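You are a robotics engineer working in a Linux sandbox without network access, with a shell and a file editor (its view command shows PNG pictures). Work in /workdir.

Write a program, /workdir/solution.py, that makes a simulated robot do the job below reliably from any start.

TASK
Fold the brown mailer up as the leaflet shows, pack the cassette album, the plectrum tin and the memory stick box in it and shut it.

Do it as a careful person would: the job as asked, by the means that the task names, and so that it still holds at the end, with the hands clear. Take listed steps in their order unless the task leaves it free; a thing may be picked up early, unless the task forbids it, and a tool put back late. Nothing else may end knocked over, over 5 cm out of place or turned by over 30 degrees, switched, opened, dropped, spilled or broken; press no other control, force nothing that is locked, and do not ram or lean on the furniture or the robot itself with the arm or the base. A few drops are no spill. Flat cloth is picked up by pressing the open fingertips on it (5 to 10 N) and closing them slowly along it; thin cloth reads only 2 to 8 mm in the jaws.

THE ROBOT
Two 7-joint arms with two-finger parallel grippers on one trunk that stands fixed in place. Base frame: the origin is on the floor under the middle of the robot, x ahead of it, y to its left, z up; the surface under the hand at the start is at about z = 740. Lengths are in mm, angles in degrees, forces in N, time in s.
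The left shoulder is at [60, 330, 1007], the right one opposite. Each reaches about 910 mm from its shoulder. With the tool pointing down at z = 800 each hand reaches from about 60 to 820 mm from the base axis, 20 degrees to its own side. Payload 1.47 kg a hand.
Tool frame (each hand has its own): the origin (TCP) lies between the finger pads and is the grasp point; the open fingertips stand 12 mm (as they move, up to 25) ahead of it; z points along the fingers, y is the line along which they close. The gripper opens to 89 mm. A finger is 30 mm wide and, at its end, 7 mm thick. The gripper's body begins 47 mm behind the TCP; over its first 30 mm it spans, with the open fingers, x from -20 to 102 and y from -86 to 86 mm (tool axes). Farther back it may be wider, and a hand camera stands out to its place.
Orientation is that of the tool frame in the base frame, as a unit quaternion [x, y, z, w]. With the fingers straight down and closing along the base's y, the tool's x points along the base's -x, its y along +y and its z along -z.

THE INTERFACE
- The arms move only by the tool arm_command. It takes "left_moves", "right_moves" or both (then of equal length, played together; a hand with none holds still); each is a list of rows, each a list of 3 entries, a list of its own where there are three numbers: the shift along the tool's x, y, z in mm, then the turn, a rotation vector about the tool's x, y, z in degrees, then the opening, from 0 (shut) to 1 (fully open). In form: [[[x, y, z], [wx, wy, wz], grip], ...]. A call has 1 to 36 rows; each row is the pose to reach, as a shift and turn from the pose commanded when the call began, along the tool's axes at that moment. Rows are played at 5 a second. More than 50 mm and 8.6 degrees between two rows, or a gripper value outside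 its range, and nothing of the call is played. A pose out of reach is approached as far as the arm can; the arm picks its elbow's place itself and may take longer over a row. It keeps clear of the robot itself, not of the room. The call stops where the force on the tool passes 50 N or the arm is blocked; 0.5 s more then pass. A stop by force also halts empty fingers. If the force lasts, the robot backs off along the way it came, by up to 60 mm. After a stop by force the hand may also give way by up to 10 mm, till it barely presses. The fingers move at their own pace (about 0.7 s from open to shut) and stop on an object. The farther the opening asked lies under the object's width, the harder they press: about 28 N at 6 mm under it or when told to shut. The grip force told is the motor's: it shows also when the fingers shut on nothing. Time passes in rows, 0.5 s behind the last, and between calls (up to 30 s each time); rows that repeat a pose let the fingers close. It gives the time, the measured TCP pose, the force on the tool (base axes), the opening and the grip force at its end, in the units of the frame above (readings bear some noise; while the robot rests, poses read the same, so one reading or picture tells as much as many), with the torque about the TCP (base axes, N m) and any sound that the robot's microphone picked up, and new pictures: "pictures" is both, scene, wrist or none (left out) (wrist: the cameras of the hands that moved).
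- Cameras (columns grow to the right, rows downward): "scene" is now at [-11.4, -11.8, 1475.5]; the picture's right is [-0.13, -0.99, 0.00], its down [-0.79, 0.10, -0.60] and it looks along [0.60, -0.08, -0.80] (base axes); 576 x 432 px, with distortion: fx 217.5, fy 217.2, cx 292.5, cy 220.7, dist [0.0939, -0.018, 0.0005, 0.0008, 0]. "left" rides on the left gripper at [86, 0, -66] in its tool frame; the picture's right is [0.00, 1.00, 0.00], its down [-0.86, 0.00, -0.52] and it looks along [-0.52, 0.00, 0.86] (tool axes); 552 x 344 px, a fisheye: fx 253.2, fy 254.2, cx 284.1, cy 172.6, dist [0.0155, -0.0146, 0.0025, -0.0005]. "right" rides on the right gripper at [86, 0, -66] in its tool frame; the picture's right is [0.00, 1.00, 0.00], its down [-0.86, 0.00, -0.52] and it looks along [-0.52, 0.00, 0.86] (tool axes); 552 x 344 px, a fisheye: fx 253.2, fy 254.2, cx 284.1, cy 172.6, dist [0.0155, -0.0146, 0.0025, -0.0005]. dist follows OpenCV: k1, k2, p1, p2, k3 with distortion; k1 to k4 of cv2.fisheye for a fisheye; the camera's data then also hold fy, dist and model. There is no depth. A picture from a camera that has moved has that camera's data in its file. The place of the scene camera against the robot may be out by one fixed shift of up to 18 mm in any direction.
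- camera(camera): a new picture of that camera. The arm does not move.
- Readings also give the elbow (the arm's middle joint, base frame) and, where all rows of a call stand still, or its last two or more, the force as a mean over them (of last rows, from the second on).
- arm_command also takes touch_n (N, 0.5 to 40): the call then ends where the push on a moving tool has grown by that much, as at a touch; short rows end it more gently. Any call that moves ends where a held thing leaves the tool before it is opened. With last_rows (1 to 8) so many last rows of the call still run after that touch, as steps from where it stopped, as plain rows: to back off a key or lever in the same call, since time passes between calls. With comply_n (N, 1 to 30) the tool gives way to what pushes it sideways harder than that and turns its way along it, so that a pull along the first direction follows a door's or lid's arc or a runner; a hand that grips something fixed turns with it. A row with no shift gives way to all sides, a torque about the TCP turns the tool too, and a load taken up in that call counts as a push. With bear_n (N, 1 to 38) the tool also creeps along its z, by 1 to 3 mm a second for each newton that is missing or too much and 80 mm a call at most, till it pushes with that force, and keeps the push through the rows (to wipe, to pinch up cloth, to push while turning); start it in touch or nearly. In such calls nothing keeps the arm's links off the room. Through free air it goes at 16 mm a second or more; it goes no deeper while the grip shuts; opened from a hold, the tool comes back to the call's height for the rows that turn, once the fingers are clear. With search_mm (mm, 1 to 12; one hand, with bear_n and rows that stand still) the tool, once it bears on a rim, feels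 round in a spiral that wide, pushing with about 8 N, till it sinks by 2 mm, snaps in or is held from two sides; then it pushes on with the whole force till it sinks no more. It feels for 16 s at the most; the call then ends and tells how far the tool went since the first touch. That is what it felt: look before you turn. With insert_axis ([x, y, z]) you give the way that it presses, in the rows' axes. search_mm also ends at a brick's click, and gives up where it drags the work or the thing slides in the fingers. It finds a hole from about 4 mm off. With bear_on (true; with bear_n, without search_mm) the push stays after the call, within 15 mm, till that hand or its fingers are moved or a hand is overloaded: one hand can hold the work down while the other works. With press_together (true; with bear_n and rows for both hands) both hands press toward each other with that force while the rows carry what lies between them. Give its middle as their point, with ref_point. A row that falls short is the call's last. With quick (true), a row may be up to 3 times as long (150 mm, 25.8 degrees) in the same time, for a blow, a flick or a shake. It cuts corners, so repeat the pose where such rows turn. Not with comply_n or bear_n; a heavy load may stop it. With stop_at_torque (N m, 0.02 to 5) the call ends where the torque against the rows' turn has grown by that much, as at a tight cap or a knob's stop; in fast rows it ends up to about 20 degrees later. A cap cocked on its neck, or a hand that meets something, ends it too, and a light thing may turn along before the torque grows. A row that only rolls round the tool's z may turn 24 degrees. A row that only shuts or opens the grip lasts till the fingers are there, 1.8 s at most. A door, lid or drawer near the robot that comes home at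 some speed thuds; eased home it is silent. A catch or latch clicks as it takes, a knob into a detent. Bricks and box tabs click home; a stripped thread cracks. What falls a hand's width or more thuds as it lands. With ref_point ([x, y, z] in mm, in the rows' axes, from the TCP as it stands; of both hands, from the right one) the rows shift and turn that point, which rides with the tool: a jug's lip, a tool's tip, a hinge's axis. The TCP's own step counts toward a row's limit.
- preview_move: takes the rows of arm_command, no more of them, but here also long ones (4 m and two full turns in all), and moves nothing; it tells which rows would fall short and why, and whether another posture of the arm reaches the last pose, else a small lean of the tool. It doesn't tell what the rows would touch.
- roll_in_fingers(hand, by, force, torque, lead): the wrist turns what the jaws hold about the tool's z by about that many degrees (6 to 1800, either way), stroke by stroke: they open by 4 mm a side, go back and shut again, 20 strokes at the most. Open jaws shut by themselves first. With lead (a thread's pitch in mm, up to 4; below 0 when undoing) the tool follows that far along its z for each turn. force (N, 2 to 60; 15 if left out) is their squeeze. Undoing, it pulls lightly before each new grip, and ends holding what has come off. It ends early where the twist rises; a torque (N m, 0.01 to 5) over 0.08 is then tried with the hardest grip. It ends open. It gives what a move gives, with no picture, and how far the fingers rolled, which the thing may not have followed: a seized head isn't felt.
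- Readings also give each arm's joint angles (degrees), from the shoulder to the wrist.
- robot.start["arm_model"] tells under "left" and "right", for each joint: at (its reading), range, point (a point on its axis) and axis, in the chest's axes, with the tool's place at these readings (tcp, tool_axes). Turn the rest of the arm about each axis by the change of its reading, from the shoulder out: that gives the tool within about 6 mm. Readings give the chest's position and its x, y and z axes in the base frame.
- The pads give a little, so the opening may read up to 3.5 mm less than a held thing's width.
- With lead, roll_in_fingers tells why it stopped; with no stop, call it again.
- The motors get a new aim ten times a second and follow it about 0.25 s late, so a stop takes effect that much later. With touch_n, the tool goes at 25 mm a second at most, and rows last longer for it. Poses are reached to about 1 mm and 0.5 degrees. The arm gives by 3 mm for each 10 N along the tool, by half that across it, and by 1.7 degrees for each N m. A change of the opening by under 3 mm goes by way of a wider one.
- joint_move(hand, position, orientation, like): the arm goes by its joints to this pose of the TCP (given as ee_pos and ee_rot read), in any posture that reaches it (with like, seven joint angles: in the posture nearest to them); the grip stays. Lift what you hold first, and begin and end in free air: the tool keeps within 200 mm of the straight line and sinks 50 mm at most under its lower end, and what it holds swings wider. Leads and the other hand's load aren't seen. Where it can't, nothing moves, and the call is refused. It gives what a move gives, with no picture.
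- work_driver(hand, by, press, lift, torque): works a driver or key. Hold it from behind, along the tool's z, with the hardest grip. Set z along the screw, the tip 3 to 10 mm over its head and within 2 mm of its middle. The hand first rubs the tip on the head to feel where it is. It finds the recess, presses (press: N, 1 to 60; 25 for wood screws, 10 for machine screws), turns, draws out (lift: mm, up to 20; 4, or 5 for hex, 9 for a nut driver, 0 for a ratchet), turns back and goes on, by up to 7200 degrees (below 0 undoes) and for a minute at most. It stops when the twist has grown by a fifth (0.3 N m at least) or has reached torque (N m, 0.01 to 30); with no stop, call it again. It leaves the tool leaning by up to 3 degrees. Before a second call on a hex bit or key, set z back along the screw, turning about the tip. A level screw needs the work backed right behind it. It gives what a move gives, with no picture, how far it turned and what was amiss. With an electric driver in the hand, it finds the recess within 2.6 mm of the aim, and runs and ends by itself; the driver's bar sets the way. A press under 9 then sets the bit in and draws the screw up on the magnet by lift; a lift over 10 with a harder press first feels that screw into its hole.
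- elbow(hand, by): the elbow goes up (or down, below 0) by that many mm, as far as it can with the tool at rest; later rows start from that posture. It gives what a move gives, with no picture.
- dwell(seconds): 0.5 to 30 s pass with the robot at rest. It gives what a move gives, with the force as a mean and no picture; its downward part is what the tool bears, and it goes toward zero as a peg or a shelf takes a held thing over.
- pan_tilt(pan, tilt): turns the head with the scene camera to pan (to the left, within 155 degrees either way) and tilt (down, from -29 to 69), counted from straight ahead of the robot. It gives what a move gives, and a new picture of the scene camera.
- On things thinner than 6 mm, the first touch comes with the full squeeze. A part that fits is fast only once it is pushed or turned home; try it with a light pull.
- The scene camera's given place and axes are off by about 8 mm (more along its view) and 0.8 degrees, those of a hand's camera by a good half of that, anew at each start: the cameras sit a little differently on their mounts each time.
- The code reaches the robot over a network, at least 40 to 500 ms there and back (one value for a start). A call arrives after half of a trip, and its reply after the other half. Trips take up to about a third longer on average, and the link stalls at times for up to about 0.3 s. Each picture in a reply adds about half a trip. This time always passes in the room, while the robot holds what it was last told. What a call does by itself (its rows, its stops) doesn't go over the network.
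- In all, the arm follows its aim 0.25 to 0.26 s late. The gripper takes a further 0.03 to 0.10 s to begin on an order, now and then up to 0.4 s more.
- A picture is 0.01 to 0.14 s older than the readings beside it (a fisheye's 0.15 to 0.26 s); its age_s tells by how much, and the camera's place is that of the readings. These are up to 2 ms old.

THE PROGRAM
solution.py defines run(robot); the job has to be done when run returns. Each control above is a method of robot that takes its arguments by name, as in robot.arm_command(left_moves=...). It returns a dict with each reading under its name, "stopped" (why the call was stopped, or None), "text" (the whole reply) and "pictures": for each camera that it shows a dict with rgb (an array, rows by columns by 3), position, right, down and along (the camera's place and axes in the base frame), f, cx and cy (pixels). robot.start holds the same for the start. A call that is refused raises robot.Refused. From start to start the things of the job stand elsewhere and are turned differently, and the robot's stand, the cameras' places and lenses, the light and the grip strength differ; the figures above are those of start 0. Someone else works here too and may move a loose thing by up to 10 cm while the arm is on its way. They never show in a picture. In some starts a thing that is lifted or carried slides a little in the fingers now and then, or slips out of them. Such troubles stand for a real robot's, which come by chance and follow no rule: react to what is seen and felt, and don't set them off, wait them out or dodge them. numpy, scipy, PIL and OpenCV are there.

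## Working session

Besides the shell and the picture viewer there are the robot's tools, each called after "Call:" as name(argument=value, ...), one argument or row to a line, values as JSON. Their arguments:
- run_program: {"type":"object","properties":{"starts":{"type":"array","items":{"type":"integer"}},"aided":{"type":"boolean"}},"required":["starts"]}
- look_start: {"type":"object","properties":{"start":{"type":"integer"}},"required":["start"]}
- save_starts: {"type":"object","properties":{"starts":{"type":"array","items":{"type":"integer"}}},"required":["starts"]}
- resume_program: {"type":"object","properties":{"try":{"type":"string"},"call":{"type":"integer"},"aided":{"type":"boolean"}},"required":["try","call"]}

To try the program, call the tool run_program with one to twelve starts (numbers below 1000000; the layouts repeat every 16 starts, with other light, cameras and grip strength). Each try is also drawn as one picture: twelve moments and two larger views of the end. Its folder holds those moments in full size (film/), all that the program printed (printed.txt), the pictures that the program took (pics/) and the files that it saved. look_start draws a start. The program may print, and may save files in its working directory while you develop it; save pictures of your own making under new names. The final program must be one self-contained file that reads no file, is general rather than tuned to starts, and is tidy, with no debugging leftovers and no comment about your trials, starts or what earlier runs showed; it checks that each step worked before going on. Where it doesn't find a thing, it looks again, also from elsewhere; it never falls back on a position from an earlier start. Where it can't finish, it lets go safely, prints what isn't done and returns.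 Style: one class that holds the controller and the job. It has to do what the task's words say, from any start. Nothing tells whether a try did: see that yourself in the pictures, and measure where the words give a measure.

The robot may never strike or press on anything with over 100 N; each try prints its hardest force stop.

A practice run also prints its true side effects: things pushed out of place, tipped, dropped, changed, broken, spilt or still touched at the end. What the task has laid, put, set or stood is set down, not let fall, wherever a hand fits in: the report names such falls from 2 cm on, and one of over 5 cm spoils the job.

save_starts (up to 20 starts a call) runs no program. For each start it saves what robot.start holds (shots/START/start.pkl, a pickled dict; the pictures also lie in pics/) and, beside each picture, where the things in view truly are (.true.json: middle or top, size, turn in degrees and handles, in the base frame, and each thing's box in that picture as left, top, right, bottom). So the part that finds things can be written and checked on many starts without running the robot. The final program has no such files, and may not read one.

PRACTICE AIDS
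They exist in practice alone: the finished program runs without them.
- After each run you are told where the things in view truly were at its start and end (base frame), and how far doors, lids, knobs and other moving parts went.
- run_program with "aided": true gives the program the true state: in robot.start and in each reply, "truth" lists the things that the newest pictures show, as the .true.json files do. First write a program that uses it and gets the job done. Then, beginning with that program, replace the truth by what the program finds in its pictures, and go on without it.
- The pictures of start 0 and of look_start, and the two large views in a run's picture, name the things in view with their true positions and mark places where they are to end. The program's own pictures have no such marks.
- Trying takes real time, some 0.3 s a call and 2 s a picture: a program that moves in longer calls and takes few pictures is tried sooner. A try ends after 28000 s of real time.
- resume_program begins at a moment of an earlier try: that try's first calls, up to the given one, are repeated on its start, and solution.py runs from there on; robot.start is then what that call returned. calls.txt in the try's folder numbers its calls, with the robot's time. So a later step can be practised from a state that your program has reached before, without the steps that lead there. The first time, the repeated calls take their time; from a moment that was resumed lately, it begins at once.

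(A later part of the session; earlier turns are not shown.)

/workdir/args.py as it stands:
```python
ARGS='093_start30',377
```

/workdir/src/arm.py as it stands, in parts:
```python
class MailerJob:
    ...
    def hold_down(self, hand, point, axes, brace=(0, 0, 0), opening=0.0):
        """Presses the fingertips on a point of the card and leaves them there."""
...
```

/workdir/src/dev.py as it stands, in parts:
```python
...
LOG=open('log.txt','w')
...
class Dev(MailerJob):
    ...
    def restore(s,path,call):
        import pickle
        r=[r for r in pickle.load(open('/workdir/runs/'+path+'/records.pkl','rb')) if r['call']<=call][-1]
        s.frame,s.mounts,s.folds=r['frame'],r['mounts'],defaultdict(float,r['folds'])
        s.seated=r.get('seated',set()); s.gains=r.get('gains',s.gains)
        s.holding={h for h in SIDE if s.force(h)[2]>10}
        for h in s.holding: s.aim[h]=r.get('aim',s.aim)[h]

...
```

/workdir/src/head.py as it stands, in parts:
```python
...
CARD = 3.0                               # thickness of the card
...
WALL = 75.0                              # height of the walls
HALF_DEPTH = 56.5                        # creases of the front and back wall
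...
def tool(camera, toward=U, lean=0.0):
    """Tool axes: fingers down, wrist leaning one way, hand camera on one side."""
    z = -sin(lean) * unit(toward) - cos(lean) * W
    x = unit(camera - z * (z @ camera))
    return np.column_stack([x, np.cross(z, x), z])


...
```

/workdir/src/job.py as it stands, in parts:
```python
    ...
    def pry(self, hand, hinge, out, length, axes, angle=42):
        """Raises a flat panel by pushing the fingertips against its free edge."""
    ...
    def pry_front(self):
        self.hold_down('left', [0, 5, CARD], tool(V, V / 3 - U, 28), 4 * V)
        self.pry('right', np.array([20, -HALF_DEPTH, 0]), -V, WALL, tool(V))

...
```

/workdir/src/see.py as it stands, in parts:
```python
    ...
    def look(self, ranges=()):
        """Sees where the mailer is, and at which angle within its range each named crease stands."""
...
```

```bash
cd /workdir && cat src/things.py src/pack.py src/lid.py src/work.py src/tail.py
```

```text
    # ---------------------------------------------------- finding the things

    @staticmethod
    def coloured(view, colour, points, ground):
        """Which of a grid of points show a colour, judged against those of them that show the ground."""
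        rgb = sample(view['rgb'], project(view, points)) + 8
        red, green, blue = np.moveaxis(np.log(rgb / np.nanmedian(np.r_[rgb[ground], [[100] * 3]], axis=0)), -1, 0)
        return {'orange': (rgb[..., 0] > 2.4 * rgb[..., 2]) & (red - blue > 0.3) & (red > -0.4)
                & (rgb[..., 0] * rgb[..., 2] < 1.6 * rgb[..., 1] ** 2),
                'blue': (blue - red > 0.25) & (rgb[..., 2] > 1.1 * rgb[..., 0]),
                'white': (blue > 0.2) & (red - blue < 0.45) & (rgb[..., 2] < 1.08 * rgb[..., 0])}[colour]

    def outline(self, view, stance, guess, reach, swing):
        """Fits a thing's edges near a guessed place; gives how well, and the place."""
        out = np.array([[1, 0, 0], [0, 1, 0], [-1, 0, 0], [0, -1, 0]])
        half, height = np.array([*stance.face, 0]) / 2, stance.size[2]
        sides = (out[:, None] + np.linspace(-0.85, 0.85, 9)[:, None] * np.roll(out, 1, 0)[:, None]) * half
        pixel = np.linalg.norm(view['place'][:3, 3] - guess[:3, 3]) / view['f']
        best, step = np.array([*guess[:2, 3], heading(guess)]), np.array([4.0, 4.0, 6.0])
        counts = np.ceil([reach, reach, swing] / step).astype(int)

        def across(w, near, far):
            """The change of colour across each of the four sides, for each place tried."""
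            ends = []
            for offset in (near, far):
                points = (sides + offset * gap * out[:, None] + w * W).reshape(-1, 3)
                ends.append(sample(shade, project(view, middles[:, None] + points @ turns.transpose(0, 2, 1))))
            change = np.nan_to_num(np.abs(ends[0] - ends[1]).max(-1))
            return np.tanh(change / 0.5).reshape(len(tried), 4, -1).mean(-1)

        for _ in range(4):
            gap = max(1.2 * pixel, 0.7 * step[0])
            shade = np.log(cv2.GaussianBlur(view['rgb'], (0, 0), 0.4 * gap / pixel) + 15)
            tried = best + step * (np.indices(2 * counts + 1).reshape(3, -1).T - counts)
            turns = Rotation.from_euler('z', tried[:, 2:], degrees=True).as_matrix()
            middles = np.c_[tried[:, :2], [guess[2, 3]] * len(tried)]
            facing = np.einsum('pij,pi,sj->ps', turns, view['place'][:3, 3] - middles, out) > np.abs(out) @ half
            edge = across(height, -1, 1) + facing * (0.5 * across(0, -1, 1) - 0.2)
            edge -= 0.5 * np.where(facing, across(0, 1.5, 3), across(height, 1.5, 3))
            scores = np.sqrt(np.maximum(edge, 0)).mean(-1) ** 2
            best, step, counts = tried[scores.argmax()], step / 2.5, np.array([3, 3, 3])
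        place = level(*best, guess[2, 3])
        grid = np.moveaxis(np.mgrid[-80:80:2, -60:60:2, height:height + 1][..., 0], 0, -1)
        beyond = (np.abs(grid) - half)[..., :2].max(-1)
        ring = (beyond > 12) & (beyond < 26)
        covered = self.coloured(view, stance.colour, apply(place, grid), ring)[beyond < 0].mean()
        self.note('outline', view['camera'], stance, scores.max(), covered, place)
        return scores.max() * min(1, covered / 0.3), place

    def spot(self, view, name):
        """The likeliest stances and places of a thing on the table, by patches of its colour."""
        stances, bare = THINGS[name], self.bare_table(view)[0]
        plane = np.dstack([MAP, np.full(MAP.shape[:2], self.frame[2, 3] + 16)])
        coloured = np.uint8(binary_opening(self.coloured(view, stances[0].colour, plane, bare), np.ones((2, 2))))
        _, labels, stats, _ = cv2.connectedComponentsWithStats(
            cv2.morphologyEx(coloured, cv2.MORPH_CLOSE, np.ones((3, 3))))
        found = []
        for label in 1 + np.flatnonzero(stats[1:, cv2.CC_STAT_AREA] > 20):
            middle, sides, turn = cv2.minAreaRect(np.float32(MAP[labels == label]))
            away = cv2.distanceTransform(np.uint8(labels != label), cv2.DIST_L2, 5) * CELL
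            alone = bare[(away > 20) & (away < 36)].mean()
            if alone > 0.2 and 0.6 < max(sides) / stances[0].face[0] < 1.7:
                guess = level(*middle, turn + 90 * (sides[1] > sides[0]), self.frame[2, 3])
                fits = [(*self.outline(view, stance, guess, 32, 42), stance) for stance in stances]
                quality, place, stance = max(fits, key=lambda fit: fit[0])
                found.append((quality * alone, stance, place))
        return [each[1:] for each in sorted(found, key=lambda each: -each[0])[:2]]

    # --------------------------------------------------------------- packing

    def plan_grasp(self, stance, place, room):
        """The hand, its pose in the thing's own frame, and the thing's pose in the box that suit best.

        The hand leans along the thing, with its camera on the raised side.
        """
        u, v, turn, w = stance.berth
        options = []
        for hand, lean, end in product(SIDE, stance.leans, (1, -1)):
            axes = tool(end * U, -end * U, lean)
            height = stance.size[2] - min(stance.size[2] - 3, 15) + 15 * sin(lean)
            grasp = pose(height * W - ahead(stance.size[1]) * axes[:, 2], axes)
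            pick = place @ grasp
            span = np.linalg.norm(pick[:3, 3] + 60 * W - 240 * pick[:3, 2] - self.shoulder(hand))
            if not 225 < span < 720:
                continue
            joints, miss = self.posture(hand, pick)
            camera = apply(pick, [100, 0, -50])
            cell = np.clip(np.round((camera[:2] - MAP[0, 0]) / CELL), 0, np.array(room.shape) - 1).astype(int)
            near_box = np.all(np.abs(apply(np.linalg.inv(self.frame), camera) - [0, 90, 0]) < [115, 190, 170])
            cost = (30 * miss + lean + max(0, span - 650) + max(0, 310 - span) / 2 + max(0, 35 - room[tuple(cell)]) * 2
                    + 150 * near_box + max(0, SIDE[hand] * pick[1, 3] - 100) + abs(joints[2]) / 2
                    + 60 * self.tried[stance, hand, lean, end])
            rim_reach = ((WALL + CARD - w - height) * sin(lean) + 20) / cos(lean)
            for half in (0, 180):
                berth = level(u, v, turn + half, w)
                if (np.abs(apply(berth, -end * rim_reach * U))[:2] < [74, 50]).all():
                    there, miss = self.inverse(hand, self.frame @ berth @ grasp, joints)
                    swing = abs((heading(self.frame @ berth) - heading(place) + 180) % 360 - 180)
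                    limits = np.abs(np.array([joints, there])[..., None] - self.model[hand]['range'])
                    strain = 30 * miss + swing / 5 + 3 * max(0, swing - 140) + np.maximum(0, 20 - limits).sum()
                    options.append((cost + strain, Grasp(hand, grasp, berth, (stance, hand, lean, end))))
        if not options or min(cost for cost, _ in options) > 500:
            raise Mishap('a thing lies out of reach')
        self.note('grasp', *[x for o in sorted(options, key=lambda option: option[0])[:2] for x in (o[0], *o[1].kind[1:])])
        return min(options, key=lambda option: option[0])[1]

    def hover(self, hand, goal, opening):
        """Brings a hand to a pose over something, by the air unless it is nearly there."""
        if np.abs(self.aim[hand] - goal)[:3].dot([200, 200, 200, 1]).max() > 130:
            self.park(HAND[-SIDE[hand]])
            self.lift(hand)
            self.fly(hand, self.within_reach(hand, raised(goal, self.frame[2, 3] + self.clear + 25 - goal[2, 3])))
        self.move(hand, [goal], opening, step=20, rest=2)

    def candidates(self, name):
        """Stances and places in which a thing may lie on the table, as seen from several sides."""
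        for out, camera in ((400, 'scene'), (250, 'scene'), (400, 'right'), (400, 'left')):
            for hand in SIDE:
                self.park(hand, out)
            view = self.view(camera)
            if camera == 'scene':
                room = self.surroundings(view)[0]
            for stance, place in self.spot(view, name):
                yield stance, place, room

    def home_in(self, name, stance, place, room):
        """Comes down over a thing, looking at it on the way; gives its stance and place and the grasp."""
        for rise in (130, 55):
            grasp = self.plan_grasp(stance, place, room)
            self.tried[grasp.kind] += 1
            for _ in range(3):
                goal = raised(place @ grasp.pose, rise)
                self.hover(grasp.hand, self.within_reach(grasp.hand, goal) if rise > 100 else goal,
                           min(stance.size[1] + 24, OPEN))
                view, before = self.view(grasp.hand), place
                fits = [(*self.outline(view, each, place, rise / 3, rise / 3), each) for each in THINGS[name]]
                quality, place, seen = max(fits, key=lambda fit: fit[0])
                if quality < SURE or seen is not stance and rise < 100:
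                    raise Mishap(f'the {name} is not as it was seen')
                stance = seen
                if rise > 100 or np.linalg.norm(place[:3, 3] - before[:3, 3]) < 6:
                    break
            self.tried[grasp.kind] -= 1
        return stance, place, grasp

    def find(self, name):
        """Brings a hand over a thing on the table, ready to take it."""
        for candidate in self.candidates(name):
            try:
                return self.home_in(name, *candidate)
            except Mishap as mishap:
                print(f'looking for the {name}: {mishap}')
        raise Mishap(f'the {name} was not found')

    def pick(self, hand, width, goal):
        """Goes down round a thing and closes the fingers on it."""
        self.move(hand, [raised(goal, 28)], step=10)
        if self.move(hand, [goal], step=4, rest=2, touch_n=6):
            raise Mishap('the fingers came down on something')
        self.set_jaws(hand, width - 9)
        self.note('picked', self.last[f'{hand}_opening'], self.last[f'{hand}_grasp_force'], self.force(hand))
        if not -4.5 < self.last[f'{hand}_opening'] - width < 2.5:
            raise Mishap('the fingers did not close on the thing')
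        self.carried = hand, width

    def carry(self, poses, step=22, **options):
        """Moves the held thing; tells whether it touched something. Where it slips out, that is a mishap."""
        hand, width = self.carried
        stopped = self.move(hand, poses, step=step, rest=1, **options)
        if self.last[f'{hand}_opening'] < width - 5 or stopped and 'left the tool' in self.last['stopped']:
            self.carried = None
            raise Mishap('the thing slipped out of the fingers')
        return stopped

    def set_down(self, goal, leeway):
        """Lowers the held thing until it stands and lets go, unless it is held up higher than the leeway.

        It goes straight down at first, and over to the goal only on the last stretch.
        """
        def short():
            return self.measured(hand)[2, 3] - goal[2, 3]

        hand, width = self.carried
        self.carry([raised(self.aim[hand], 14 - short())], 5, touch_n=4)
        self.note('low', short(), self.force(hand))
        if short() < 22:
            self.carry([raised(goal, short() - 1)], 1.5, touch_n=8)
            self.carry([raised(goal, -22)], 1.5, touch_n=3)
        self.note('down', short(), self.force(hand), self.last[f'{hand}_opening'])
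        if 5 < short() < 35:
            self.carry([goal], 1.5, touch_n=10)
            self.note('firmer', short(), self.force(hand), self.last[f'{hand}_opening'])
        if short() > leeway:
            return False
        self.carried = None
        self.set_jaws(hand, width + 8)
        self.move(hand, [raised(self.aim[hand], 30)], step=6)
        return True

    def fetch(self, name):
        """Finds a thing on the table, carries it round the lid and sets it down in the box."""
        def aloft(u, v):
            return self.frame @ level(u, v, heading(grasp.berth), ALOFT) @ grasp.pose

        stance, place, grasp = self.find(name)
        self.tried[grasp.kind] += 1
        source, side = place @ grasp.pose, np.sign(apply(np.linalg.inv(self.frame), place[:3, 3])[0])
        entry = aloft(stance.berth[0], stance.berth[1] + stance.behind)
        self.pick(grasp.hand, stance.size[1], source)
        self.carry([raised(source, ALOFT), aloft(185 * side, -10)])
        self.note('carried', self.last[f'{grasp.hand}_opening'], self.force(grasp.hand))
        for _ in range(2):
            self.look()
            self.carry([aloft(85 * side, -10), entry])
            spare = WALL - stance.berth[3] - stance.size[2]
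            if self.set_down(self.frame @ grasp.berth @ grasp.pose, min(20, spare + 8)):
                return
            self.carry([pose([*self.aim[grasp.hand][:2, 3], entry[2, 3]], entry[:3, :3]), aloft(185 * side, -10)])
        self.carry([raised(source, ALOFT)])
        self.set_down(source, ALOFT)

    def packed(self, name):
        """Looks into the box from above; tells whether a thing's colour shows there."""
        stance = THINGS[name][0]
        s = min(HAND, key=lambda s: np.linalg.norm(self.homeward(HAND[s], -40 * s * U)))
        self.hover(HAND[s], self.at([-40 * s, 0, 150], tool(s * U), OPEN), OPEN)
        view = self.view(HAND[s])
        grid = apply(self.frame, np.moveaxis(np.mgrid[-78:79:2, -54:55:2, 30:31][..., 0], 0, -1))
        seen = self.coloured(view, stance.colour, grid, np.ones(grid.shape[:2], bool))
        if stance.colour == 'white':
            seen &= sample(view['brown'], project(view, grid)) < 0.55
        self.note('packed', name, 4 * seen.sum())
        return 4 * seen.sum() > SHOWING

    def pack(self, name):
        """Puts a thing in the box, as often as it takes to see it there."""
        for _ in range(6):
            try:
                self.fetch(name)
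            except Mishap as mishap:
                print(f'packing the {name}: {mishap}')
                self.withdraw()
                self.look()
            if self.packed(name):
                return
        raise Mishap(f'the {name} is not in the box')

    # --------------------------------------------------------------- closing

    def tilt(self):
        """How far the lid leans forward from the upright."""
        return self.folds['back'] + self.folds['lid'] - 90

    def on_lid(self, name, point, tilt, flap=0.0):
        """Where a point of the lid or of its flap lies at this tilt; a closing lid may draw the back wall upright."""
        back = np.interp(tilt, [0, 40], [self.folds['back'], 90])
        return apply(panels({'back': back, 'lid': tilt + 90 - back, 'flap': flap})[name][0], point)

    def hold_box(self, s):
        """Holds the box down by the outer edge of a side wall, clear of the wing's way."""
        self.hold_down(HAND[s], [97 * s, -10, WALL - 7], tool(s * U, s * U, 27), 5 * s * U)

    def back_off(self, hand, opening):
        """Opens the jaws and draws the hand back along its fingers."""
        self.set_jaws(hand, opening)
        self.move(hand, [self.aim[hand] @ pose(-60 * W, np.eye(3))], step=15)

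    def raise_lid(self, s):
        """Pinches a wing and swings the lid up by it; the hand turns with the lid."""
        def pinch(turn):
            return self.frame @ pose(self.on_lid('lid', [76.5 * s, 193, 43], start + turn),
                                     tool(V, -V, max(-10, start + 55) + turn))

        hand, start = HAND[s], self.tilt()
        self.hold_box(-s)
        above = np.linalg.inv(self.frame) @ pinch(0) @ pose(-30 * W, np.eye(3))
        self.approach(hand, above[:3, 3], above[:3, :3], 40)
        self.move(hand, [pinch(0)], step=8, rest=1)
        self.set_jaws(hand, 0)
        if self.last[f'{hand}_opening'] < 1.5:
            raise Mishap('the fingers missed the wing')
        self.note('pinch', self.last[f'{hand}_opening'], self.force(hand))
        self.move(hand, [pinch(turn) for turn in np.linspace(0, min(55, -8 - start), 15)[1:]], rest=6)
        self.note('raised', self.force(hand))
        self.back_off(hand, 40)
        self.folds['lid'] += 23

    def bend_flap(self, s):
        """Pinches the flap and carries it back, so that it folds against the lid."""
        def pinch(tilt, flap):
            return self.at(self.on_lid('flap', [25 * s, 281.5, MID], tilt, flap), tool(-s * U, -V, tilt + flap), 3)

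        hand = HAND[s]
        self.hold_box(-s)
        tip = self.on_lid('flap', [25 * s, 311.5, 0], self.tilt(), self.folds['flap'])
        self.approach(hand, tip - 25 * W - 14 * V, tool(-s * U, -V, 5), 80)
        self.move(hand, [pinch(-5, 0)], step=8)
        self.set_jaws(hand, 0)
        if self.last[f'{hand}_opening'] < 1.5:
            raise Mishap('the fingers missed the flap')
        self.note('pinch', self.last[f'{hand}_opening'], self.force(hand))
        self.move(hand, [pinch(*pair) for pair in np.linspace((-5, 0), (-78, 113), 24)[1:]], rest=6)
        self.note('peak', self.force(hand), self.force(HAND[-s]), look=True)
        self.move(hand, [pinch(*pair) for pair in np.linspace((-78, 113), (-20, 60), 14)[1:]], rest=3)
        self.note('returned', self.force(hand), self.force(HAND[-s]))
        self.back_off(hand, 40)
        self.folds.update(lid=-28, flap=57)

    def shut_lid(self, s, opening=66):
        """Leads the flap into the box with one finger and presses the lid home with the other."""
        def straddle(tilt, flap):
            axes = tool(-s * U, -V, np.interp(tilt, [20, 60], [0, 22]))
            v, finger = (np.interp(tilt + flap, [70, 110], pair) for pair in ((297, 290), (7, 0)))
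            rearward = axes[:, 1] * np.sign(axes[1, 1])
            return self.on_lid('flap', [25 * s, v, 0], tilt, flap) + (finger + opening / 2) * rearward, axes

        hand = HAND[s]
        self.hold_box(-s)
        start, rest = self.tilt(), self.folds['flap']
        self.approach(hand, *straddle(start - 8, rest), opening)
        keys = [start, (start + 45) / 2 + 5, max(45, start + 10)], [rest, min(rest + 10, 115), 115]
        self.move(hand, [self.at(*straddle(tilt, np.interp(tilt, *keys)), opening)
                         for tilt in np.linspace(start - 8, 60, 50)], step=8, rest=3)
        self.note('led', self.force(hand), self.fingertip(hand), look=True)
        drop = self.fingertip(hand)[2] + opening / 2 * sin(22) - (WALL + CARD + 1)
        self.move(hand, [self.shifted(hand, -24 * V), self.shifted(hand, -24 * V - drop * W)], step=3, rest=4)
        self.note('down', self.force(hand), self.fingertip(hand), look=True)
        self.load(hand, 10 * W)
        self.wait(2 * SET_TIME)
        self.note('pressed', self.force(hand), self.fingertip(hand), look=True)
        self.move(hand, [self.shifted(hand, 10 * W - 3 * V)], step=3)
        self.lift(hand)
        self.let_go()
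        self.folds.update(lid=90, flap=88)

    def press_lid(self, s):
        """Presses a lid that stands ajar home at its front."""
        hand = HAND[s]
        self.approach(hand, self.on_lid('lid', [0, 222, -10], self.tilt()), tool(-s * U))
        self.move(hand, [self.at([0, -34, WALL], tool(-s * U))], step=1.5, rest=10, touch_n=20)
        self.lift(hand)

    def square_up(self):
        """Squeezes the shut box between the hands, so that its front and back wall stand upright."""
        def beside(s, gap):
            return np.array([28, s * (HALF_DEPTH + MID + 13 + gap), 68]), tool(s * U, s * U, 20)

        for s, hand in HAND.items():
            self.approach(hand, *beside(s, 20))
        self.move_both({hand: [self.at(*beside(s, -3))] for s, hand in HAND.items()}, step=1.5, touch_n=15)
        self.note('squeezed', *[x for h in SIDE for x in (self.force(h), self.fingertip(h))], look=True)
        self.move_both({hand: [self.at(*beside(s, 10))] for s, hand in HAND.items()}, step=3)

    def press_tops(self):
        """Presses the tops of both side walls level."""
        for s, hand in HAND.items():
            self.approach(hand, np.array([82.5 * s, 0, WALL + 12]), tool(V))
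        self.move_both({hand: [self.shifted(hand, -8 * W)] for hand in SIDE}, step=2, rest=3)
        for push, hand in product((12, 24, 34), SIDE):
            self.load(hand, push * W)
        self.note('tops', *[x for h in SIDE for x in (self.force(h), self.fingertip(h))])
        self.move_both({hand: [raised(self.measured(hand), 20)] for hand in SIDE}, step=3)

    def close_box(self):
        """Raises the lid, bends its flap and shuts it, with the hand that stands more to the side of it."""
        def awkward(s):
            home = self.homeward(HAND[s], 150 * V)
            bearing = np.degrees(np.arctan2(s * home[0], -home[1] - 150))
            return max(0, 38 - bearing) + max(0, np.linalg.norm(home) - 640) / 5

        s = min(HAND, key=awkward)
        self.note('hand', s, awkward(1), awkward(-1))
        self.clear = 275
        self.look()
        self.achieve('raising the lid', partial(self.raise_lid, s), {'back': (75, 95), 'lid': (-110, 20)},
                     lambda: self.tilt() > -52, 5)
        self.achieve('bending the flap', partial(self.bend_flap, s), {'lid': (-90, 30), 'flap': (-20, 100)},
                     lambda: self.folds['flap'] > 42)
        self.achieve('shutting the lid', partial(self.shut_lid, s), {'lid': (-60, 95), 'flap': (20, 120)},
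                     lambda: self.tilt() > 70)
        self.achieve('pressing the lid home', partial(self.press_lid, s), {'lid': (60, 100)},
                     lambda: self.tilt() > 86, 2, needed=False)
        self.achieve('squaring the box', self.square_up, {'front': (75, 95), 'back': (75, 95), 'lid': (70, 100)},
                     lambda: min(self.folds['front'], self.folds['back']) > 88, 1, needed=False)
        self.press_tops()
        self.look({'lid': (40, 100)})
        if self.tilt() < 85:
            raise Mishap('the lid did not stay shut')

    # --------------------------------------------------------------- the job

    def give_up(self):
        """Lets go of everything and takes the hands out of the way, as far as that can be done."""
        for step in (self.withdraw, *(partial(self.park, hand) for hand in SIDE)):
            try:
                step()
            except Mishap as mishap:
                print(f'clearing the hands: {mishap}')

    def work(self):
        """Does the steps in their order; where one fails, lets go and says what is left."""
        steps = {'lay the blank ready': self.place_blank, 'fold the mailer up': self.fold_box,
                 **{f'pack the {name}': partial(self.pack, name) for name in THINGS},
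                 'shut the mailer': self.close_box}
        for index, step in enumerate(steps.values()):
            try:
                step()
            except Mishap as mishap:
                print(f"Stopped, as {mishap}. Not done: {', '.join(list(steps)[index:])}.")
                self.give_up()
                return
        print('The mailer is folded, packed and shut.')


def run(robot):
    MailerJob(robot).work()
```

```bash
cd /workdir && cat src/dev.py x14.py x16.py x19.py mk.sh final.sh; ls runs/097_start41 runs/097_start41/film
```

```text
import builtins
LOG=open('log.txt','w')
def print(*a,loud=False):
    builtins.print(*a,file=LOG,flush=True)
    if loud: builtins.print(*a)
np.set_printoptions(precision=1,suppress=True,linewidth=200)
NAMES={'front wall':'front','back wall':'back','tuck flap':'flap','lid flap':'flap'}
class Spy:
    v=False
    def __init__(s,r): s.r=r; s.n=0; s.start=r.start; s.Refused=r.Refused
    def __getattr__(s,k):
        f=getattr(s.r,k)
        def g(**kw):
            s.n+=1; r=f(**kw)
            if Spy.v and 'left_force' in r: print('   .',s.n,k,'+'.join(a[:1] for a in kw if 'moves' in a) or kw.get('hand','')[:1],'L',np.array(r['left_force']),np.array(r['left_ee_pos']),'R',np.array(r['right_force']))
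            for l in r.get('text','').split('\n'):
                if 'out of reach' in l or 'fell short' in l or 'click' in l or 'thud' in l or 'sound' in l: print('  !',s.n,l[:150])
            return r
        return g
class Dev(MailerJob):
    cams=('scene',); piv=()
    def __init__(s,robot):
        super().__init__(Spy(robot)); s.truth={k:dict(centre=[0,0,0],yaw=0,tilt=0) for k in ('brown mailer',*THINGS)}; s.take(robot.start)
        for h in SIDE:
            o=robot.start[h+'_opening']; s.grip[h]=0.0 if o<5 else OPEN if o>87 else o
    def take(s,r):
        s.fresh={t['name'].replace('brown mailer ',''):t for t in r.get('truth',[]) or []}
        for t in r.get('truth',[]) or []: s.truth[t['name'].replace('brown mailer ','')]=t
    def true_folds(s):
        f={}
        for k,t in s.truth.items():
            if 'now' not in t: continue
            k=NAMES.get(k,k).replace('lid wing','wing').replace('outer wall','outer')
            if 'inner wall' in k or 'wall top' in k: f[k+' x']=t['now']; k=k.split()[0]+' roll'; f[k]=f.get(k,0)+t['now']
            else: f[k]=t['now']
        return f
    def peek(s,tag='',cams=('scene',)):
        old=s.true_folds()
        P={}
        for c in cams:
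            s.take(s.robot.camera(camera=c))
            P.update({k:apply(np.linalg.inv(s.frame),s.fresh[k]['pivot'])[1:].round() for k in s.piv if k in s.fresh})
        if P: print('      ',P)
        m=s.truth['brown mailer']; f=s.true_folds()
        print(s.robot.n,tag,'t=%.0f'%s.last['t'],m['centre'],m['yaw'],m['tilt'],{''.join(w[0] for w in k.split()):round(v,1) for k,v in sorted(f.items()) if abs(v-old.get(k,0))>0.5})
    def locate(s,tag='',cams=('scene',)):
        s.peek(tag,cams); m=s.truth['brown mailer']; s.folds=s.true_folds()
        yaw=m['yaw']
        s.frame=pose([*m['centre'][:2],740],rot(W,yaw))
    def note(s,*a,look=False):
        print(s.robot.n,*[np.round(x,1) if not isinstance(x,str) else x for x in a])
        if look: s.peek('   ',s.cams)
    records=[]
    def view(s,camera):
        r=s.robot.camera(camera=camera); s.take(r)
        s.shots.append((camera,r['pictures'][camera],r.get('truth'))); return s.prepared(camera,r['pictures'][camera])
    shots=[]; base=0
    def record(s,tag):
        import pickle
        s.records.append(dict(tag=tag,shots=s.shots,frame=s.frame.copy(),mounts=dict(s.mounts),folds=dict(s.folds),call=s.robot.n+s.base,aim=dict(s.aim),seated=set(s.seated),gains=dict(s.gains))); s.shots=[]
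        pickle.dump([{**r,'shots':[]} for r in s.records],open('records.pkl','wb'))
        if len(s.records)>1: s.records[-2]['shots']=[]
    def err(s,tag):
        m=s.truth['brown mailer']; print(s.robot.n,tag,'t=%.0f'%s.last['t'],'err',np.r_[s.frame[:2,3]-m['centre'][:2],heading(s.frame)-m['yaw']])
    def tlook(s,tag,park=True):
        if park:
            for h in SIDE: s.park(h)
        old=s.true_folds()
        for c in MOUNT_ERROR: s.view(c)
        s.record(tag); m=s.truth['brown mailer']; f=s.folds=s.true_folds()
        print(s.robot.n,tag,'t=%.0f'%s.last['t'],m['centre'],m['yaw'],m['tilt'],{''.join(w[0] for w in k.split())+k[-1]*(k=='flap'):round(v,1) for k,v in sorted(f.items()) if abs(v-old.get(k,0))>1 and k[-1]!='x'})
        s.frame=level(*m['centre'][:2],m['yaw'],s.frame[2,3])
    def note(s,*a,look=False):
        if a[0]=='look':
            s.record('look'); s.records[-1]['ranges']=a[2]; m=s.truth['brown mailer']
            T=s.truth; s.truth={t['name'].replace('brown mailer ',''):t for _,_,L in s.records[-1]['shots'] for t in L or []}; f=s.true_folds(); s.truth=T
            if not f:
                if a[2] or a[1]<0.25: print(s.robot.n,'LOOK t=%.0f q=%.2f'%(s.last['t'],a[1]),np.r_[s.frame[:2,3],heading(s.frame)],' '.join('%s=%.0f'%(''.join(w[0] for w in k.split())+k[-1]*(k=='flap'),s.folds[k]) for k in a[2]))
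                return
            if not a[2] and a[1]>0.25 and np.abs(np.r_[s.frame[:2,3]-m['centre'][:2],heading(s.frame)-m['yaw']]).max()<1.8: return
            print(s.robot.n,'LOOK t=%.0f q=%.2f'%(s.last['t'],a[1]),np.r_[s.frame[:2,3],heading(s.frame)],'err',np.r_[s.frame[:2,3]-m['centre'][:2],heading(s.frame)-m['yaw']],'tilt %d'%m['tilt'] if m['tilt'] else '',
                  ' '.join('%s=%.0f%s'%(''.join(w[0] for w in k.split())+k[-1]*(k=='flap'),s.folds[k],'(%.0f)'%f[k] if k in f else '') for k in a[2]))
            return
        if a[0]=='outline':
            t=[t for k,t in s.truth.items() if k in THINGS and THINGS[k][0].colour==a[2].colour]; P=a[5]
            if a[1]!='scene' or a[3]*a[4]>0.15:
                print(s.robot.n,'  seen',a[1],a[2].colour,a[2].size[2],'%d/%d'%(100*a[3],100*a[4]),(np.linalg.inv(s.frame)@P)[:3,3],*[('err',np.r_[P[:3,3]+a[2].size[2]/2*W-t[0]['centre'],(heading(P)-t[0]['yaw']+90)%180-90].round(1).tolist(),t[0]['tilt'])] if t and t[0]['centre'][2] else '')
            if a[1]!='scene': s.record('outline'); s.records[-1]['fit']=(tuple(a[2]),P)
            return
        if a[0] in s.quiet: return
        print(s.robot.n,*[np.round(x,1) if not isinstance(x,str) else x for x in a])
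        if look and s.peeking: s.peek('   ',s.cams)
    peeking=False
    quiet=('before','a','b','open','off','nudge','held','half','back','behind')
    def restore(s,path,call):
        import pickle
        r=[r for r in pickle.load(open('/workdir/runs/'+path+'/records.pkl','rb')) if r['call']<=call][-1]
        s.frame,s.mounts,s.folds=r['frame'],r['mounts'],defaultdict(float,r['folds'])
        s.seated=r.get('seated',set()); s.gains=r.get('gains',s.gains)
        s.holding={h for h in SIDE if s.force(h)[2]>10}
        for h in s.holding: s.aim[h]=r.get('aim',s.aim)[h]

    def hinges(s,tag,cams=('scene','left','right'),only=('left','back','front')):
        T={}
        for c in cams: T.update({t['name'].replace('brown mailer ',''):t for t in s.robot.camera(camera=c)['truth']})
        s.truth.update(T)
        print(s.robot.n,tag,*[x for h in ('left','right') for x in (s.force(h),s.fingertip(h))],'%.1f/%.0f'%(s.last['left_opening'],s.last['left_grasp_force']),' '.join('%s=%.1f'%(''.join(w[0] for w in k.split()),t['now']) for k,t in sorted(T.items()) if 'now' in t and k.split()[0] in only and 'wing' not in k),loud=True)

    def inside(s,tag):
        m=s.truth['brown mailer']; F=np.linalg.inv(level(*m['centre'][:2],m['yaw'],740))
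        print(s.robot.n,tag,m['centre'][:2],m['yaw'],*[(k[:3],apply(F,s.truth[k]['centre']).round(1).tolist(),round((s.truth[k]['yaw']-m['yaw'])%180),s.truth[k]['tilt']) for k in THINGS if s.truth[k]['centre'][2] and np.abs(apply(F,s.truth[k]['centre'])).max()<90],loud=True)

SAID=[]
def print(*a,loud=False):
    builtins.print(*a,file=LOG,flush=True)
    if isinstance(a[0],str) and a[0][0].isalpha(): builtins.print(*a)
def run(robot):
    j=Dev(robot); j.quiet=j.quiet+('height','slid','grasp','pry','top')
    j.work()

def print(*a,loud=False):
    builtins.print(*a,file=LOG,flush=True)
    if loud or isinstance(a[0],str) and a[0][0].isalpha(): builtins.print(*a)
def run(robot):
    j=Dev(robot); j.quiet=j.quiet+('height','slid','grasp','pry','top')
    j.restore('086_start24',313); j.base=313; j.grip['right']=76
    j.place_blank=lambda: None
    j.work()

def print(*a,loud=False):
    builtins.print(*a,file=LOG,flush=True)
    if loud or isinstance(a[0],str) and a[0][0].isalpha(): builtins.print(*a)
class D2(Dev):
    def move(s,hand,poses,opening=None,**o):
        if len(poses) in (16,24) and opening is not None:
            out=[]
            for k in range(0,len(poses),4):
                r=super().move(hand,poses[k:k+4],opening[k:k+4],**o); s.take(s.robot.camera(camera='scene')); f=s.true_folds()
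                out.append('%.0f/%.0f(%.0f)'%(f[hand+' outer'],f[hand+' roll'],np.linalg.norm(s.force(hand))))
            print(hand,*out)
            return r
        return super().move(hand,poses,opening,**o)
    def note(s,*a,look=False):
        super().note(*a)
        if a[0] in ('d','load'): print(a[0],*[np.round(x) for x in a[1:]],s.clicks)
def run(robot):
    j=D2(robot)
    run,call=ARGS
    j.restore(run,call); j.base=call
    j.fold_box(); j.hinges('end',only=('left','right','back','front'))
#!/bin/sh
cat src/head.py src/optics.py src/arm.py src/see.py src/place.py src/job.py src/things.py src/pack.py src/lid.py src/work.py src/dev.py "$@" > solution.py; python3 -m py_compile solution.py
#!/bin/sh
cat src/head.py src/optics.py src/arm.py src/see.py src/place.py src/job.py src/things.py src/pack.py src/lid.py src/work.py src/tail.py | grep -v '^ *self\.note(' > solution.py
python3 -m py_compile solution.py; python3 -m pyflakes solution.py 2>/dev/null; grep -n "note\|truth" solution.py; awk 'length>120{print FILENAME": "FNR": "length}' solution.py; wc -l solution.py
runs/097_start41:
calls.txt
film
film.png
log.txt
pics
printed.txt
records.pkl
solution.py

runs/097_start41/film:
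00_0s.png
01_29s.png
02_63s.png
03_97s.png
04_131s.png
05_161s.png
06_226s.png
07_260s.png
08_328s.png
09_418s.png
10_441s.png
11_471s.png
```

```bash
cd /workdir && sed -n 175,226p runs/097_start41/calls.txt | cut -c1-220; ls runs/097_start41/pics | tail -20
```

```text
175 373.5 s joint_move
176 373.6 s camera
177 373.6 s camera
178 376.6 s arm_command
179 378.4 s arm_command
180 380.3 s joint_move
181 380.4 s camera
182 380.4 s camera
183 380.5 s camera
184 383.9 s joint_move
185 385.7 s arm_command
186 387.2 s arm_command
187 389.2 s arm_command
188 391.3 s arm_command
189 393.1 s arm_command
190 394.6 s arm_command
191 396.0 s arm_command
192 396.0 s camera
193 396.1 s camera
194 398.4 s joint_move
195 400.1 s arm_command
196 401.7 s arm_command
197 405.0 s arm_command
198 412.6 s arm_command
199 414.1 s arm_command
200 415.8 s arm_command
201 417.7 s joint_move
202 417.7 s camera
203 417.8 s camera
204 420.2 s joint_move
205 422.1 s arm_command
206 423.9 s arm_command
207 427.4 s arm_command
208 435.0 s arm_command
209 436.5 s arm_command
210 438.1 s arm_command
211 440.7 s joint_move
212 440.7 s camera
213 440.8 s camera
214 443.4 s joint_move
215 445.2 s arm_command
216 446.8 s arm_command
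217 450.1 s arm_command
218 457.7 s arm_command
219 459.2 s arm_command
220 460.8 s arm_command
221 462.6 s joint_move
222 462.6 s camera
223 462.7 s camera
224 464.1 s arm_command
225 465.9 s arm_command
226 468.4 s arm_command
214_right.json
214_right.png
215_left.json
215_left.png
224_scene.json
224_scene.png
225_right.json
225_right.png
235_scene.json
235_scene.png
236_right.json
236_right.png
246_scene.json
246_scene.png
247_right.json
247_right.png
256_scene.json
256_scene.png
257_right.json
257_right.png
```

View /workdir/runs/097_start41/film.png

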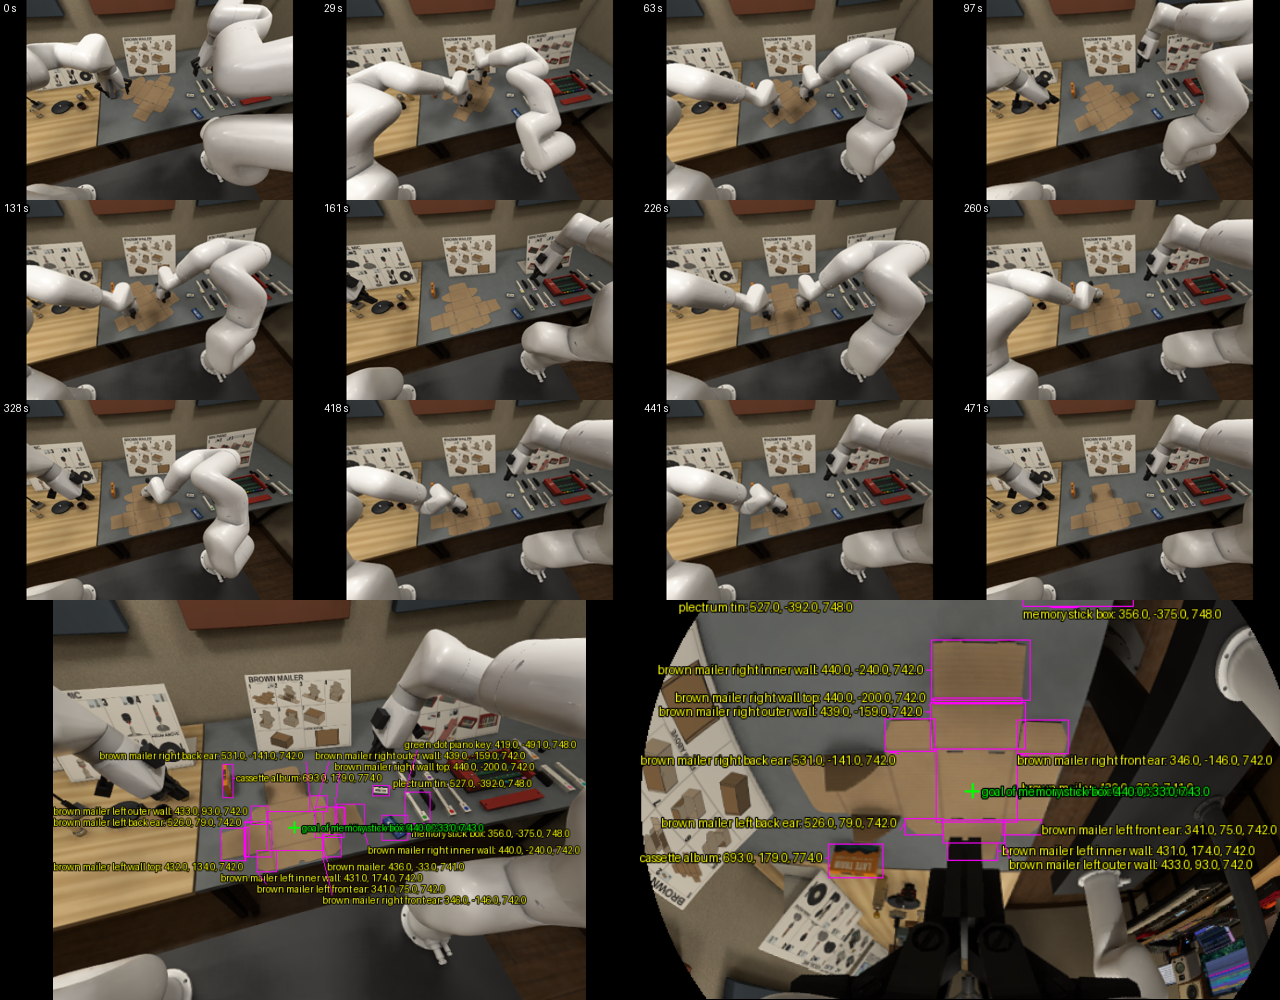

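```bash
cd /workdir && cat m.py; python3 m.py 097_start41 2 2 246_scene 247_right 214_right 215_left
```

```text
import sys,glob,cv2,numpy as np
from PIL import Image
# m.py run cols scale [x0,y0,x1,y1] names...
run,cols,sc=sys.argv[1],int(sys.argv[2]),float(sys.argv[3]); rest=sys.argv[4:]; ims=[]; box=None
for n in rest:
    if ',' in n: box=list(map(int,n.split(','))); continue
    i=np.array(Image.open(glob.glob(f'runs/{run}/pics/{n}*.png')[0]).convert('RGB'))
    if box: i=i[box[1]:box[3],box[0]:box[2]]
    i=cv2.resize(np.uint8(255*(i/255)**0.7),None,fx=sc,fy=sc,interpolation=cv2.INTER_CUBIC); cv2.putText(i,n,(4,18),0,0.6,(255,255,0),2); ims.append(i)
w=max(i.shape[1] for i in ims); h=max(i.shape[0] for i in ims); o=np.zeros((h*-(-len(ims)//cols),w*cols,3),np.uint8)
for k,i in enumerate(ims): o[k//cols*h:k//cols*h+i.shape[0],k%cols*w:k%cols*w+i.shape[1]]=i
Image.fromarray(o).save('v/a.png')
```

View /workdir/v/a.png

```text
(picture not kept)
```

```bash
cd /workdir && cp -r src old/src_ctx11 && cat > x20.py <<'EOF'

def print(*a,loud=False):
    builtins.print(*a,file=LOG,flush=True)
    builtins.print(*a)
def run(robot):
    j=Dev(robot)
    run,call=ARGS
    j.restore(run,call); j.base=call
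    print('frame',j.frame[:3,3])
    j.peeking=False
    j.pry_front()
    j.look({'front':(0,50)})
EOF
echo "ARGS='097_start41',193" > args.py; ./mk.sh args.py x20.py; tail -30 runs/097_start32/log.txt
```

```text
203 LOOK t=399 q=0.39 [415.  -40.  -96.6] f=14
227 peak [3.2 0.  8.2] [77.2  8.5 42.8]
237 LOOK t=460 q=0.30 [413.5 -40.  -97.1] b=79 l=-90 fp=4 rbe=-36 lbe=-36
264 peak [-0.2 -0.3 10.7] [-30.9 -19.3  33.9]
269 LOOK t=515 q=0.38 [416.7 -39.5 -96.6] f=89 rfe=-13 lfe=-12
274 peak [ 0.8  0.3 -0.2] [ 0.5 -0.7 26.6] 80.3
279 LOOK t=539 q=0.38 [415.8 -39.2 -96.8] f=77 rfe=77
284 peak [ 0.2 -1.2 -0.1] [ 0.4 -0.8 26.4] 80.3
289 LOOK t=564 q=0.40 [416.3 -39.3 -97.1] b=81 rbe=85
313 peak [-0.9  0.6 -0.2] [-0.7 -1.3 25.7] 80.3
318 LOOK t=610 q=0.39 [415.  -39.1 -96.9] f=70 lfe=80
323 peak [-0.4 -0.6  0.4] [-0.6 -1.4 25.4] 80.3
328 LOOK t=636 q=0.39 [415.4 -39.  -96.7] b=73 lbe=81
337 LOOK t=650 q=0.39 [417.1 -40.  -96.8] f=89
344 peak [-2.2  6.2  3.6] [-78.9  72.4  85.2]
351 LOOK t=678 q=0.41 [412. -39. -96.] b=82 l=-88
379 LOOK t=723 q=0.33 [414.6 -36.7 -95.6] lr=20
403 d [3.8 1.1 4.8] [-1.7 -2.2 27.3] 12.4 12.1
409 load [-1.8  0.  22.9] [-82.9  -9.7  19.9] 9.7 [-1.2 -1.7 26.7]
411 load [-1.8 -1.4 31.2] [-83.2  -9.8  19.2] 9.1 [-1.6 -1.7 26.9]
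423 load [-0.8 -0.7 21.9] [-83.7  -9.9  18.6] 9.1 [2.9 1.  1.8]
426 load [-0.2 -1.5 30.8] [-83.9 -10.   18.1] 9.6 [2.7 1.2 1.8]
  ! 427 heard: click, click
429 load [-0.3  1.5 35. ] [-84.1 -10.3  16.2] 9.6 [2.3 0.8 2. ]
440 LOOK t=823 q=0.44 [411.1 -39.2 -96.1] lo=90 b=90 f=86
461 LOOK t=861 q=0.44 [411.7 -37.8 -96. ] rr=20
467 d [ 4.1 -9.3 29.8] [-0.3  0.7 24.3] 21.6 27.4
rolling the right wall: an arm was stopped: stopped in row 4 (right hand): the force on the tool passed its limit at 52 N (the readings are from after the stop); the commanded pose is now the measured one
478 LOOK t=894 q=0.35 [410.5 -49.5 -90.6] ro=57 b=93 f=85
Stopped, as rolling the right wall did not work. Not done: fold the mailer up, pack the plectrum tin, pack the memory stick box, pack the cassette album, shut the mailer.
```

Call:
resume_program(
  try="097_start41",
  call=193,
  aided=true,
)

```text
start 41: the program ran to its end; ended at 418 s after 10 calls; force stops 0; side effects: order box is still touched; picture: runs/098_start41/film.png
truly, at the start (base frame, mm): brown mailer middle [604.0, -122.0, 741.0], turned -39.0 degrees; cassette album middle [693.0, 179.0, 774.0], turned 1.0 degrees; brown mailer inside top [607.0, -119.0, 743.0], turned -39.0 degrees; plectrum tin middle [527.0, -392.0, 748.0], turned 69.0 degrees; memory stick box middle [356.0, -375.0, 748.0], turned 14.0 degrees; brown mailer left inner wall middle [442.0, 7.0, 741.0], turned to 0.0 degrees (shut 90.0, open 0.0); brown mailer left wall top middle [474.0, -18.0, 741.0], turned to 0.0 degrees (shut 90.0, open 0.0); brown mailer left back ear middle [576.0, 19.0, 741.0], turned to 0.0 degrees (shut 90.0, open 0.0); brown mailer left outer wall middle [506.0, -44.0, 741.0], turned to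 -0.0 degrees (shut 90.0, open 0.0); brown mailer left lid wing middle [638.0, 88.0, 741.0], turned to 0.0 degrees (shut 90.0, open 0.0); brown mailer left front ear middle [460.0, -126.0, 741.0], turned to -0.0 degrees (shut 90.0, open 0.0); green-dot piano key middle [419.0, -491.0, 748.0], turned -88.0 degrees; brown mailer back wall middle [663.0, -49.0, 741.0], turned to -0.0 degrees (shut 90.0, open 0.0); brown mailer lid middle [720.0, 23.0, 741.0], turned to -0.0 degrees (shut 90.0, open 0.0); black piano key middle [440.0, -542.0, 753.0], turned -89.0 degrees; microphone body middle [670.0, 340.0, 799.0], turned -90.0 degrees
truly, at the end (base frame, mm): brown mailer middle [435.0, -33.0, 741.0], turned -89.0 degrees; cassette album middle [693.0, 179.0, 774.0], turned 1.0 degrees; brown mailer inside top [439.0, -33.0, 743.0], turned -89.0 degrees; plectrum tin middle [527.0, -392.0, 748.0], turned 69.0 degrees; memory stick box middle [356.0, -375.0, 748.0], turned 14.0 degrees; brown mailer back wall middle [530.0, -32.0, 742.0], turned to 0.0 degrees (shut 90.0, open 0.0); brown mailer front wall middle [342.0, -35.0, 742.0], turned to 0.2 degrees (shut 90.0, open 0.0); brown mailer left outer wall middle [433.0, 93.0, 741.0], turned to 0.0 degrees (shut 90.0, open 0.0); brown mailer left back ear middle [526.0, 79.0, 742.0], turned to 0.2 degrees (shut 90.0, open 0.0); brown mailer right outer wall middle [438.0, -159.0, 742.0], turned to 0.0 degrees (shut 90.0, open 0.0); brown mailer left front ear middle [341.0, 75.0, 742.0], turned to 0.0 degrees (shut 90.0, open 0.0); brown mailer right back ear middle [530.0, -142.0, 742.0], turned to 0.2 degrees (shut 90.0, open 0.0); brown mailer left wall top middle [432.0, 133.0, 742.0], turned to 0.3 degrees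 (shut 90.0, open 0.0); brown mailer right front ear middle [345.0, -145.0, 742.0], turned to 0.0 degrees (shut 90.0, open 0.0); brown mailer right wall top middle [439.0, -200.0, 742.0], turned to 0.2 degrees (shut 90.0, open 0.0); brown mailer lid middle [622.0, -30.0, 742.0], turned to -0.0 degrees (shut 90.0, open 0.0)
truly, parts that move: brown mailer left inner wall turns from 90 (shut) to 0 (open) degrees: 0 at the start, 0 to 0 on the way, -0 at the end; brown mailer left wall top turns from 90 (shut) to 0 (open) degrees: 0 at the start, 0 to 0.4 on the way, 0.3 at the end; brown mailer left back ear turns from 90 (shut) to 0 (open) degrees: 0 at the start, 0 to 0.2 on the way, 0.2 at the end; brown mailer left outer wall turns from 90 (shut) to 0 (open) degrees: -0 at the start, -0 to -0 on the way, 0 at the end; brown mailer left lid wing turns from 90 (shut) to 0 (open) degrees: 0 at the start, 0 to 163.7 on the way, 96.5 at the end; brown mailer left front ear turns from 90 (shut) to 0 (open) degrees: -0 at the start, -0 to -0 on the way, 0 at the end; brown mailer back wall turns from 90 (shut) to 0 (open) degrees: -0 at the start, -0.1 to -0 on the way, 0 at the end; brown mailer lid turns from 90 (shut) to 0 (open) degrees: -0 at the start, -0 to 0.1 on the way, -0 at the end
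frame [434.2 -33.7 739.7]
4 pry -4.0 [ -3.6 -12.3   1.8] [  19.7 -150.    -0.4]
5 top [ 0.1  0.1 -0. ] [  20.1 -124.4   48.2]
10 LOOK t=418 q=0.41 [434.6 -33.4 -88.3] err [-0.4 -0.4  0.7]  f=1(0)
```

```bash
cd /workdir && cat > x20.py <<'EOF'

def print(*a,loud=False):
    builtins.print(*a,file=LOG,flush=True)
    builtins.print(*a)
def run(robot):
    j=Dev(robot)
    run,call=ARGS
    j.restore(run,call); j.base=call
    for z in (1.0,1.8):
        j.hold_down('left', [0, 5, CARD], tool(V, V / 3 - U, 28), 4 * V)
        j.pry('right', np.array([20, -HALF_DEPTH, z]), -V, WALL, tool(V))
        j.look({'front':(0,50)})
        if j.folds['front']>9: break
EOF
./mk.sh args.py x20.py
```

```text
(no output)
```

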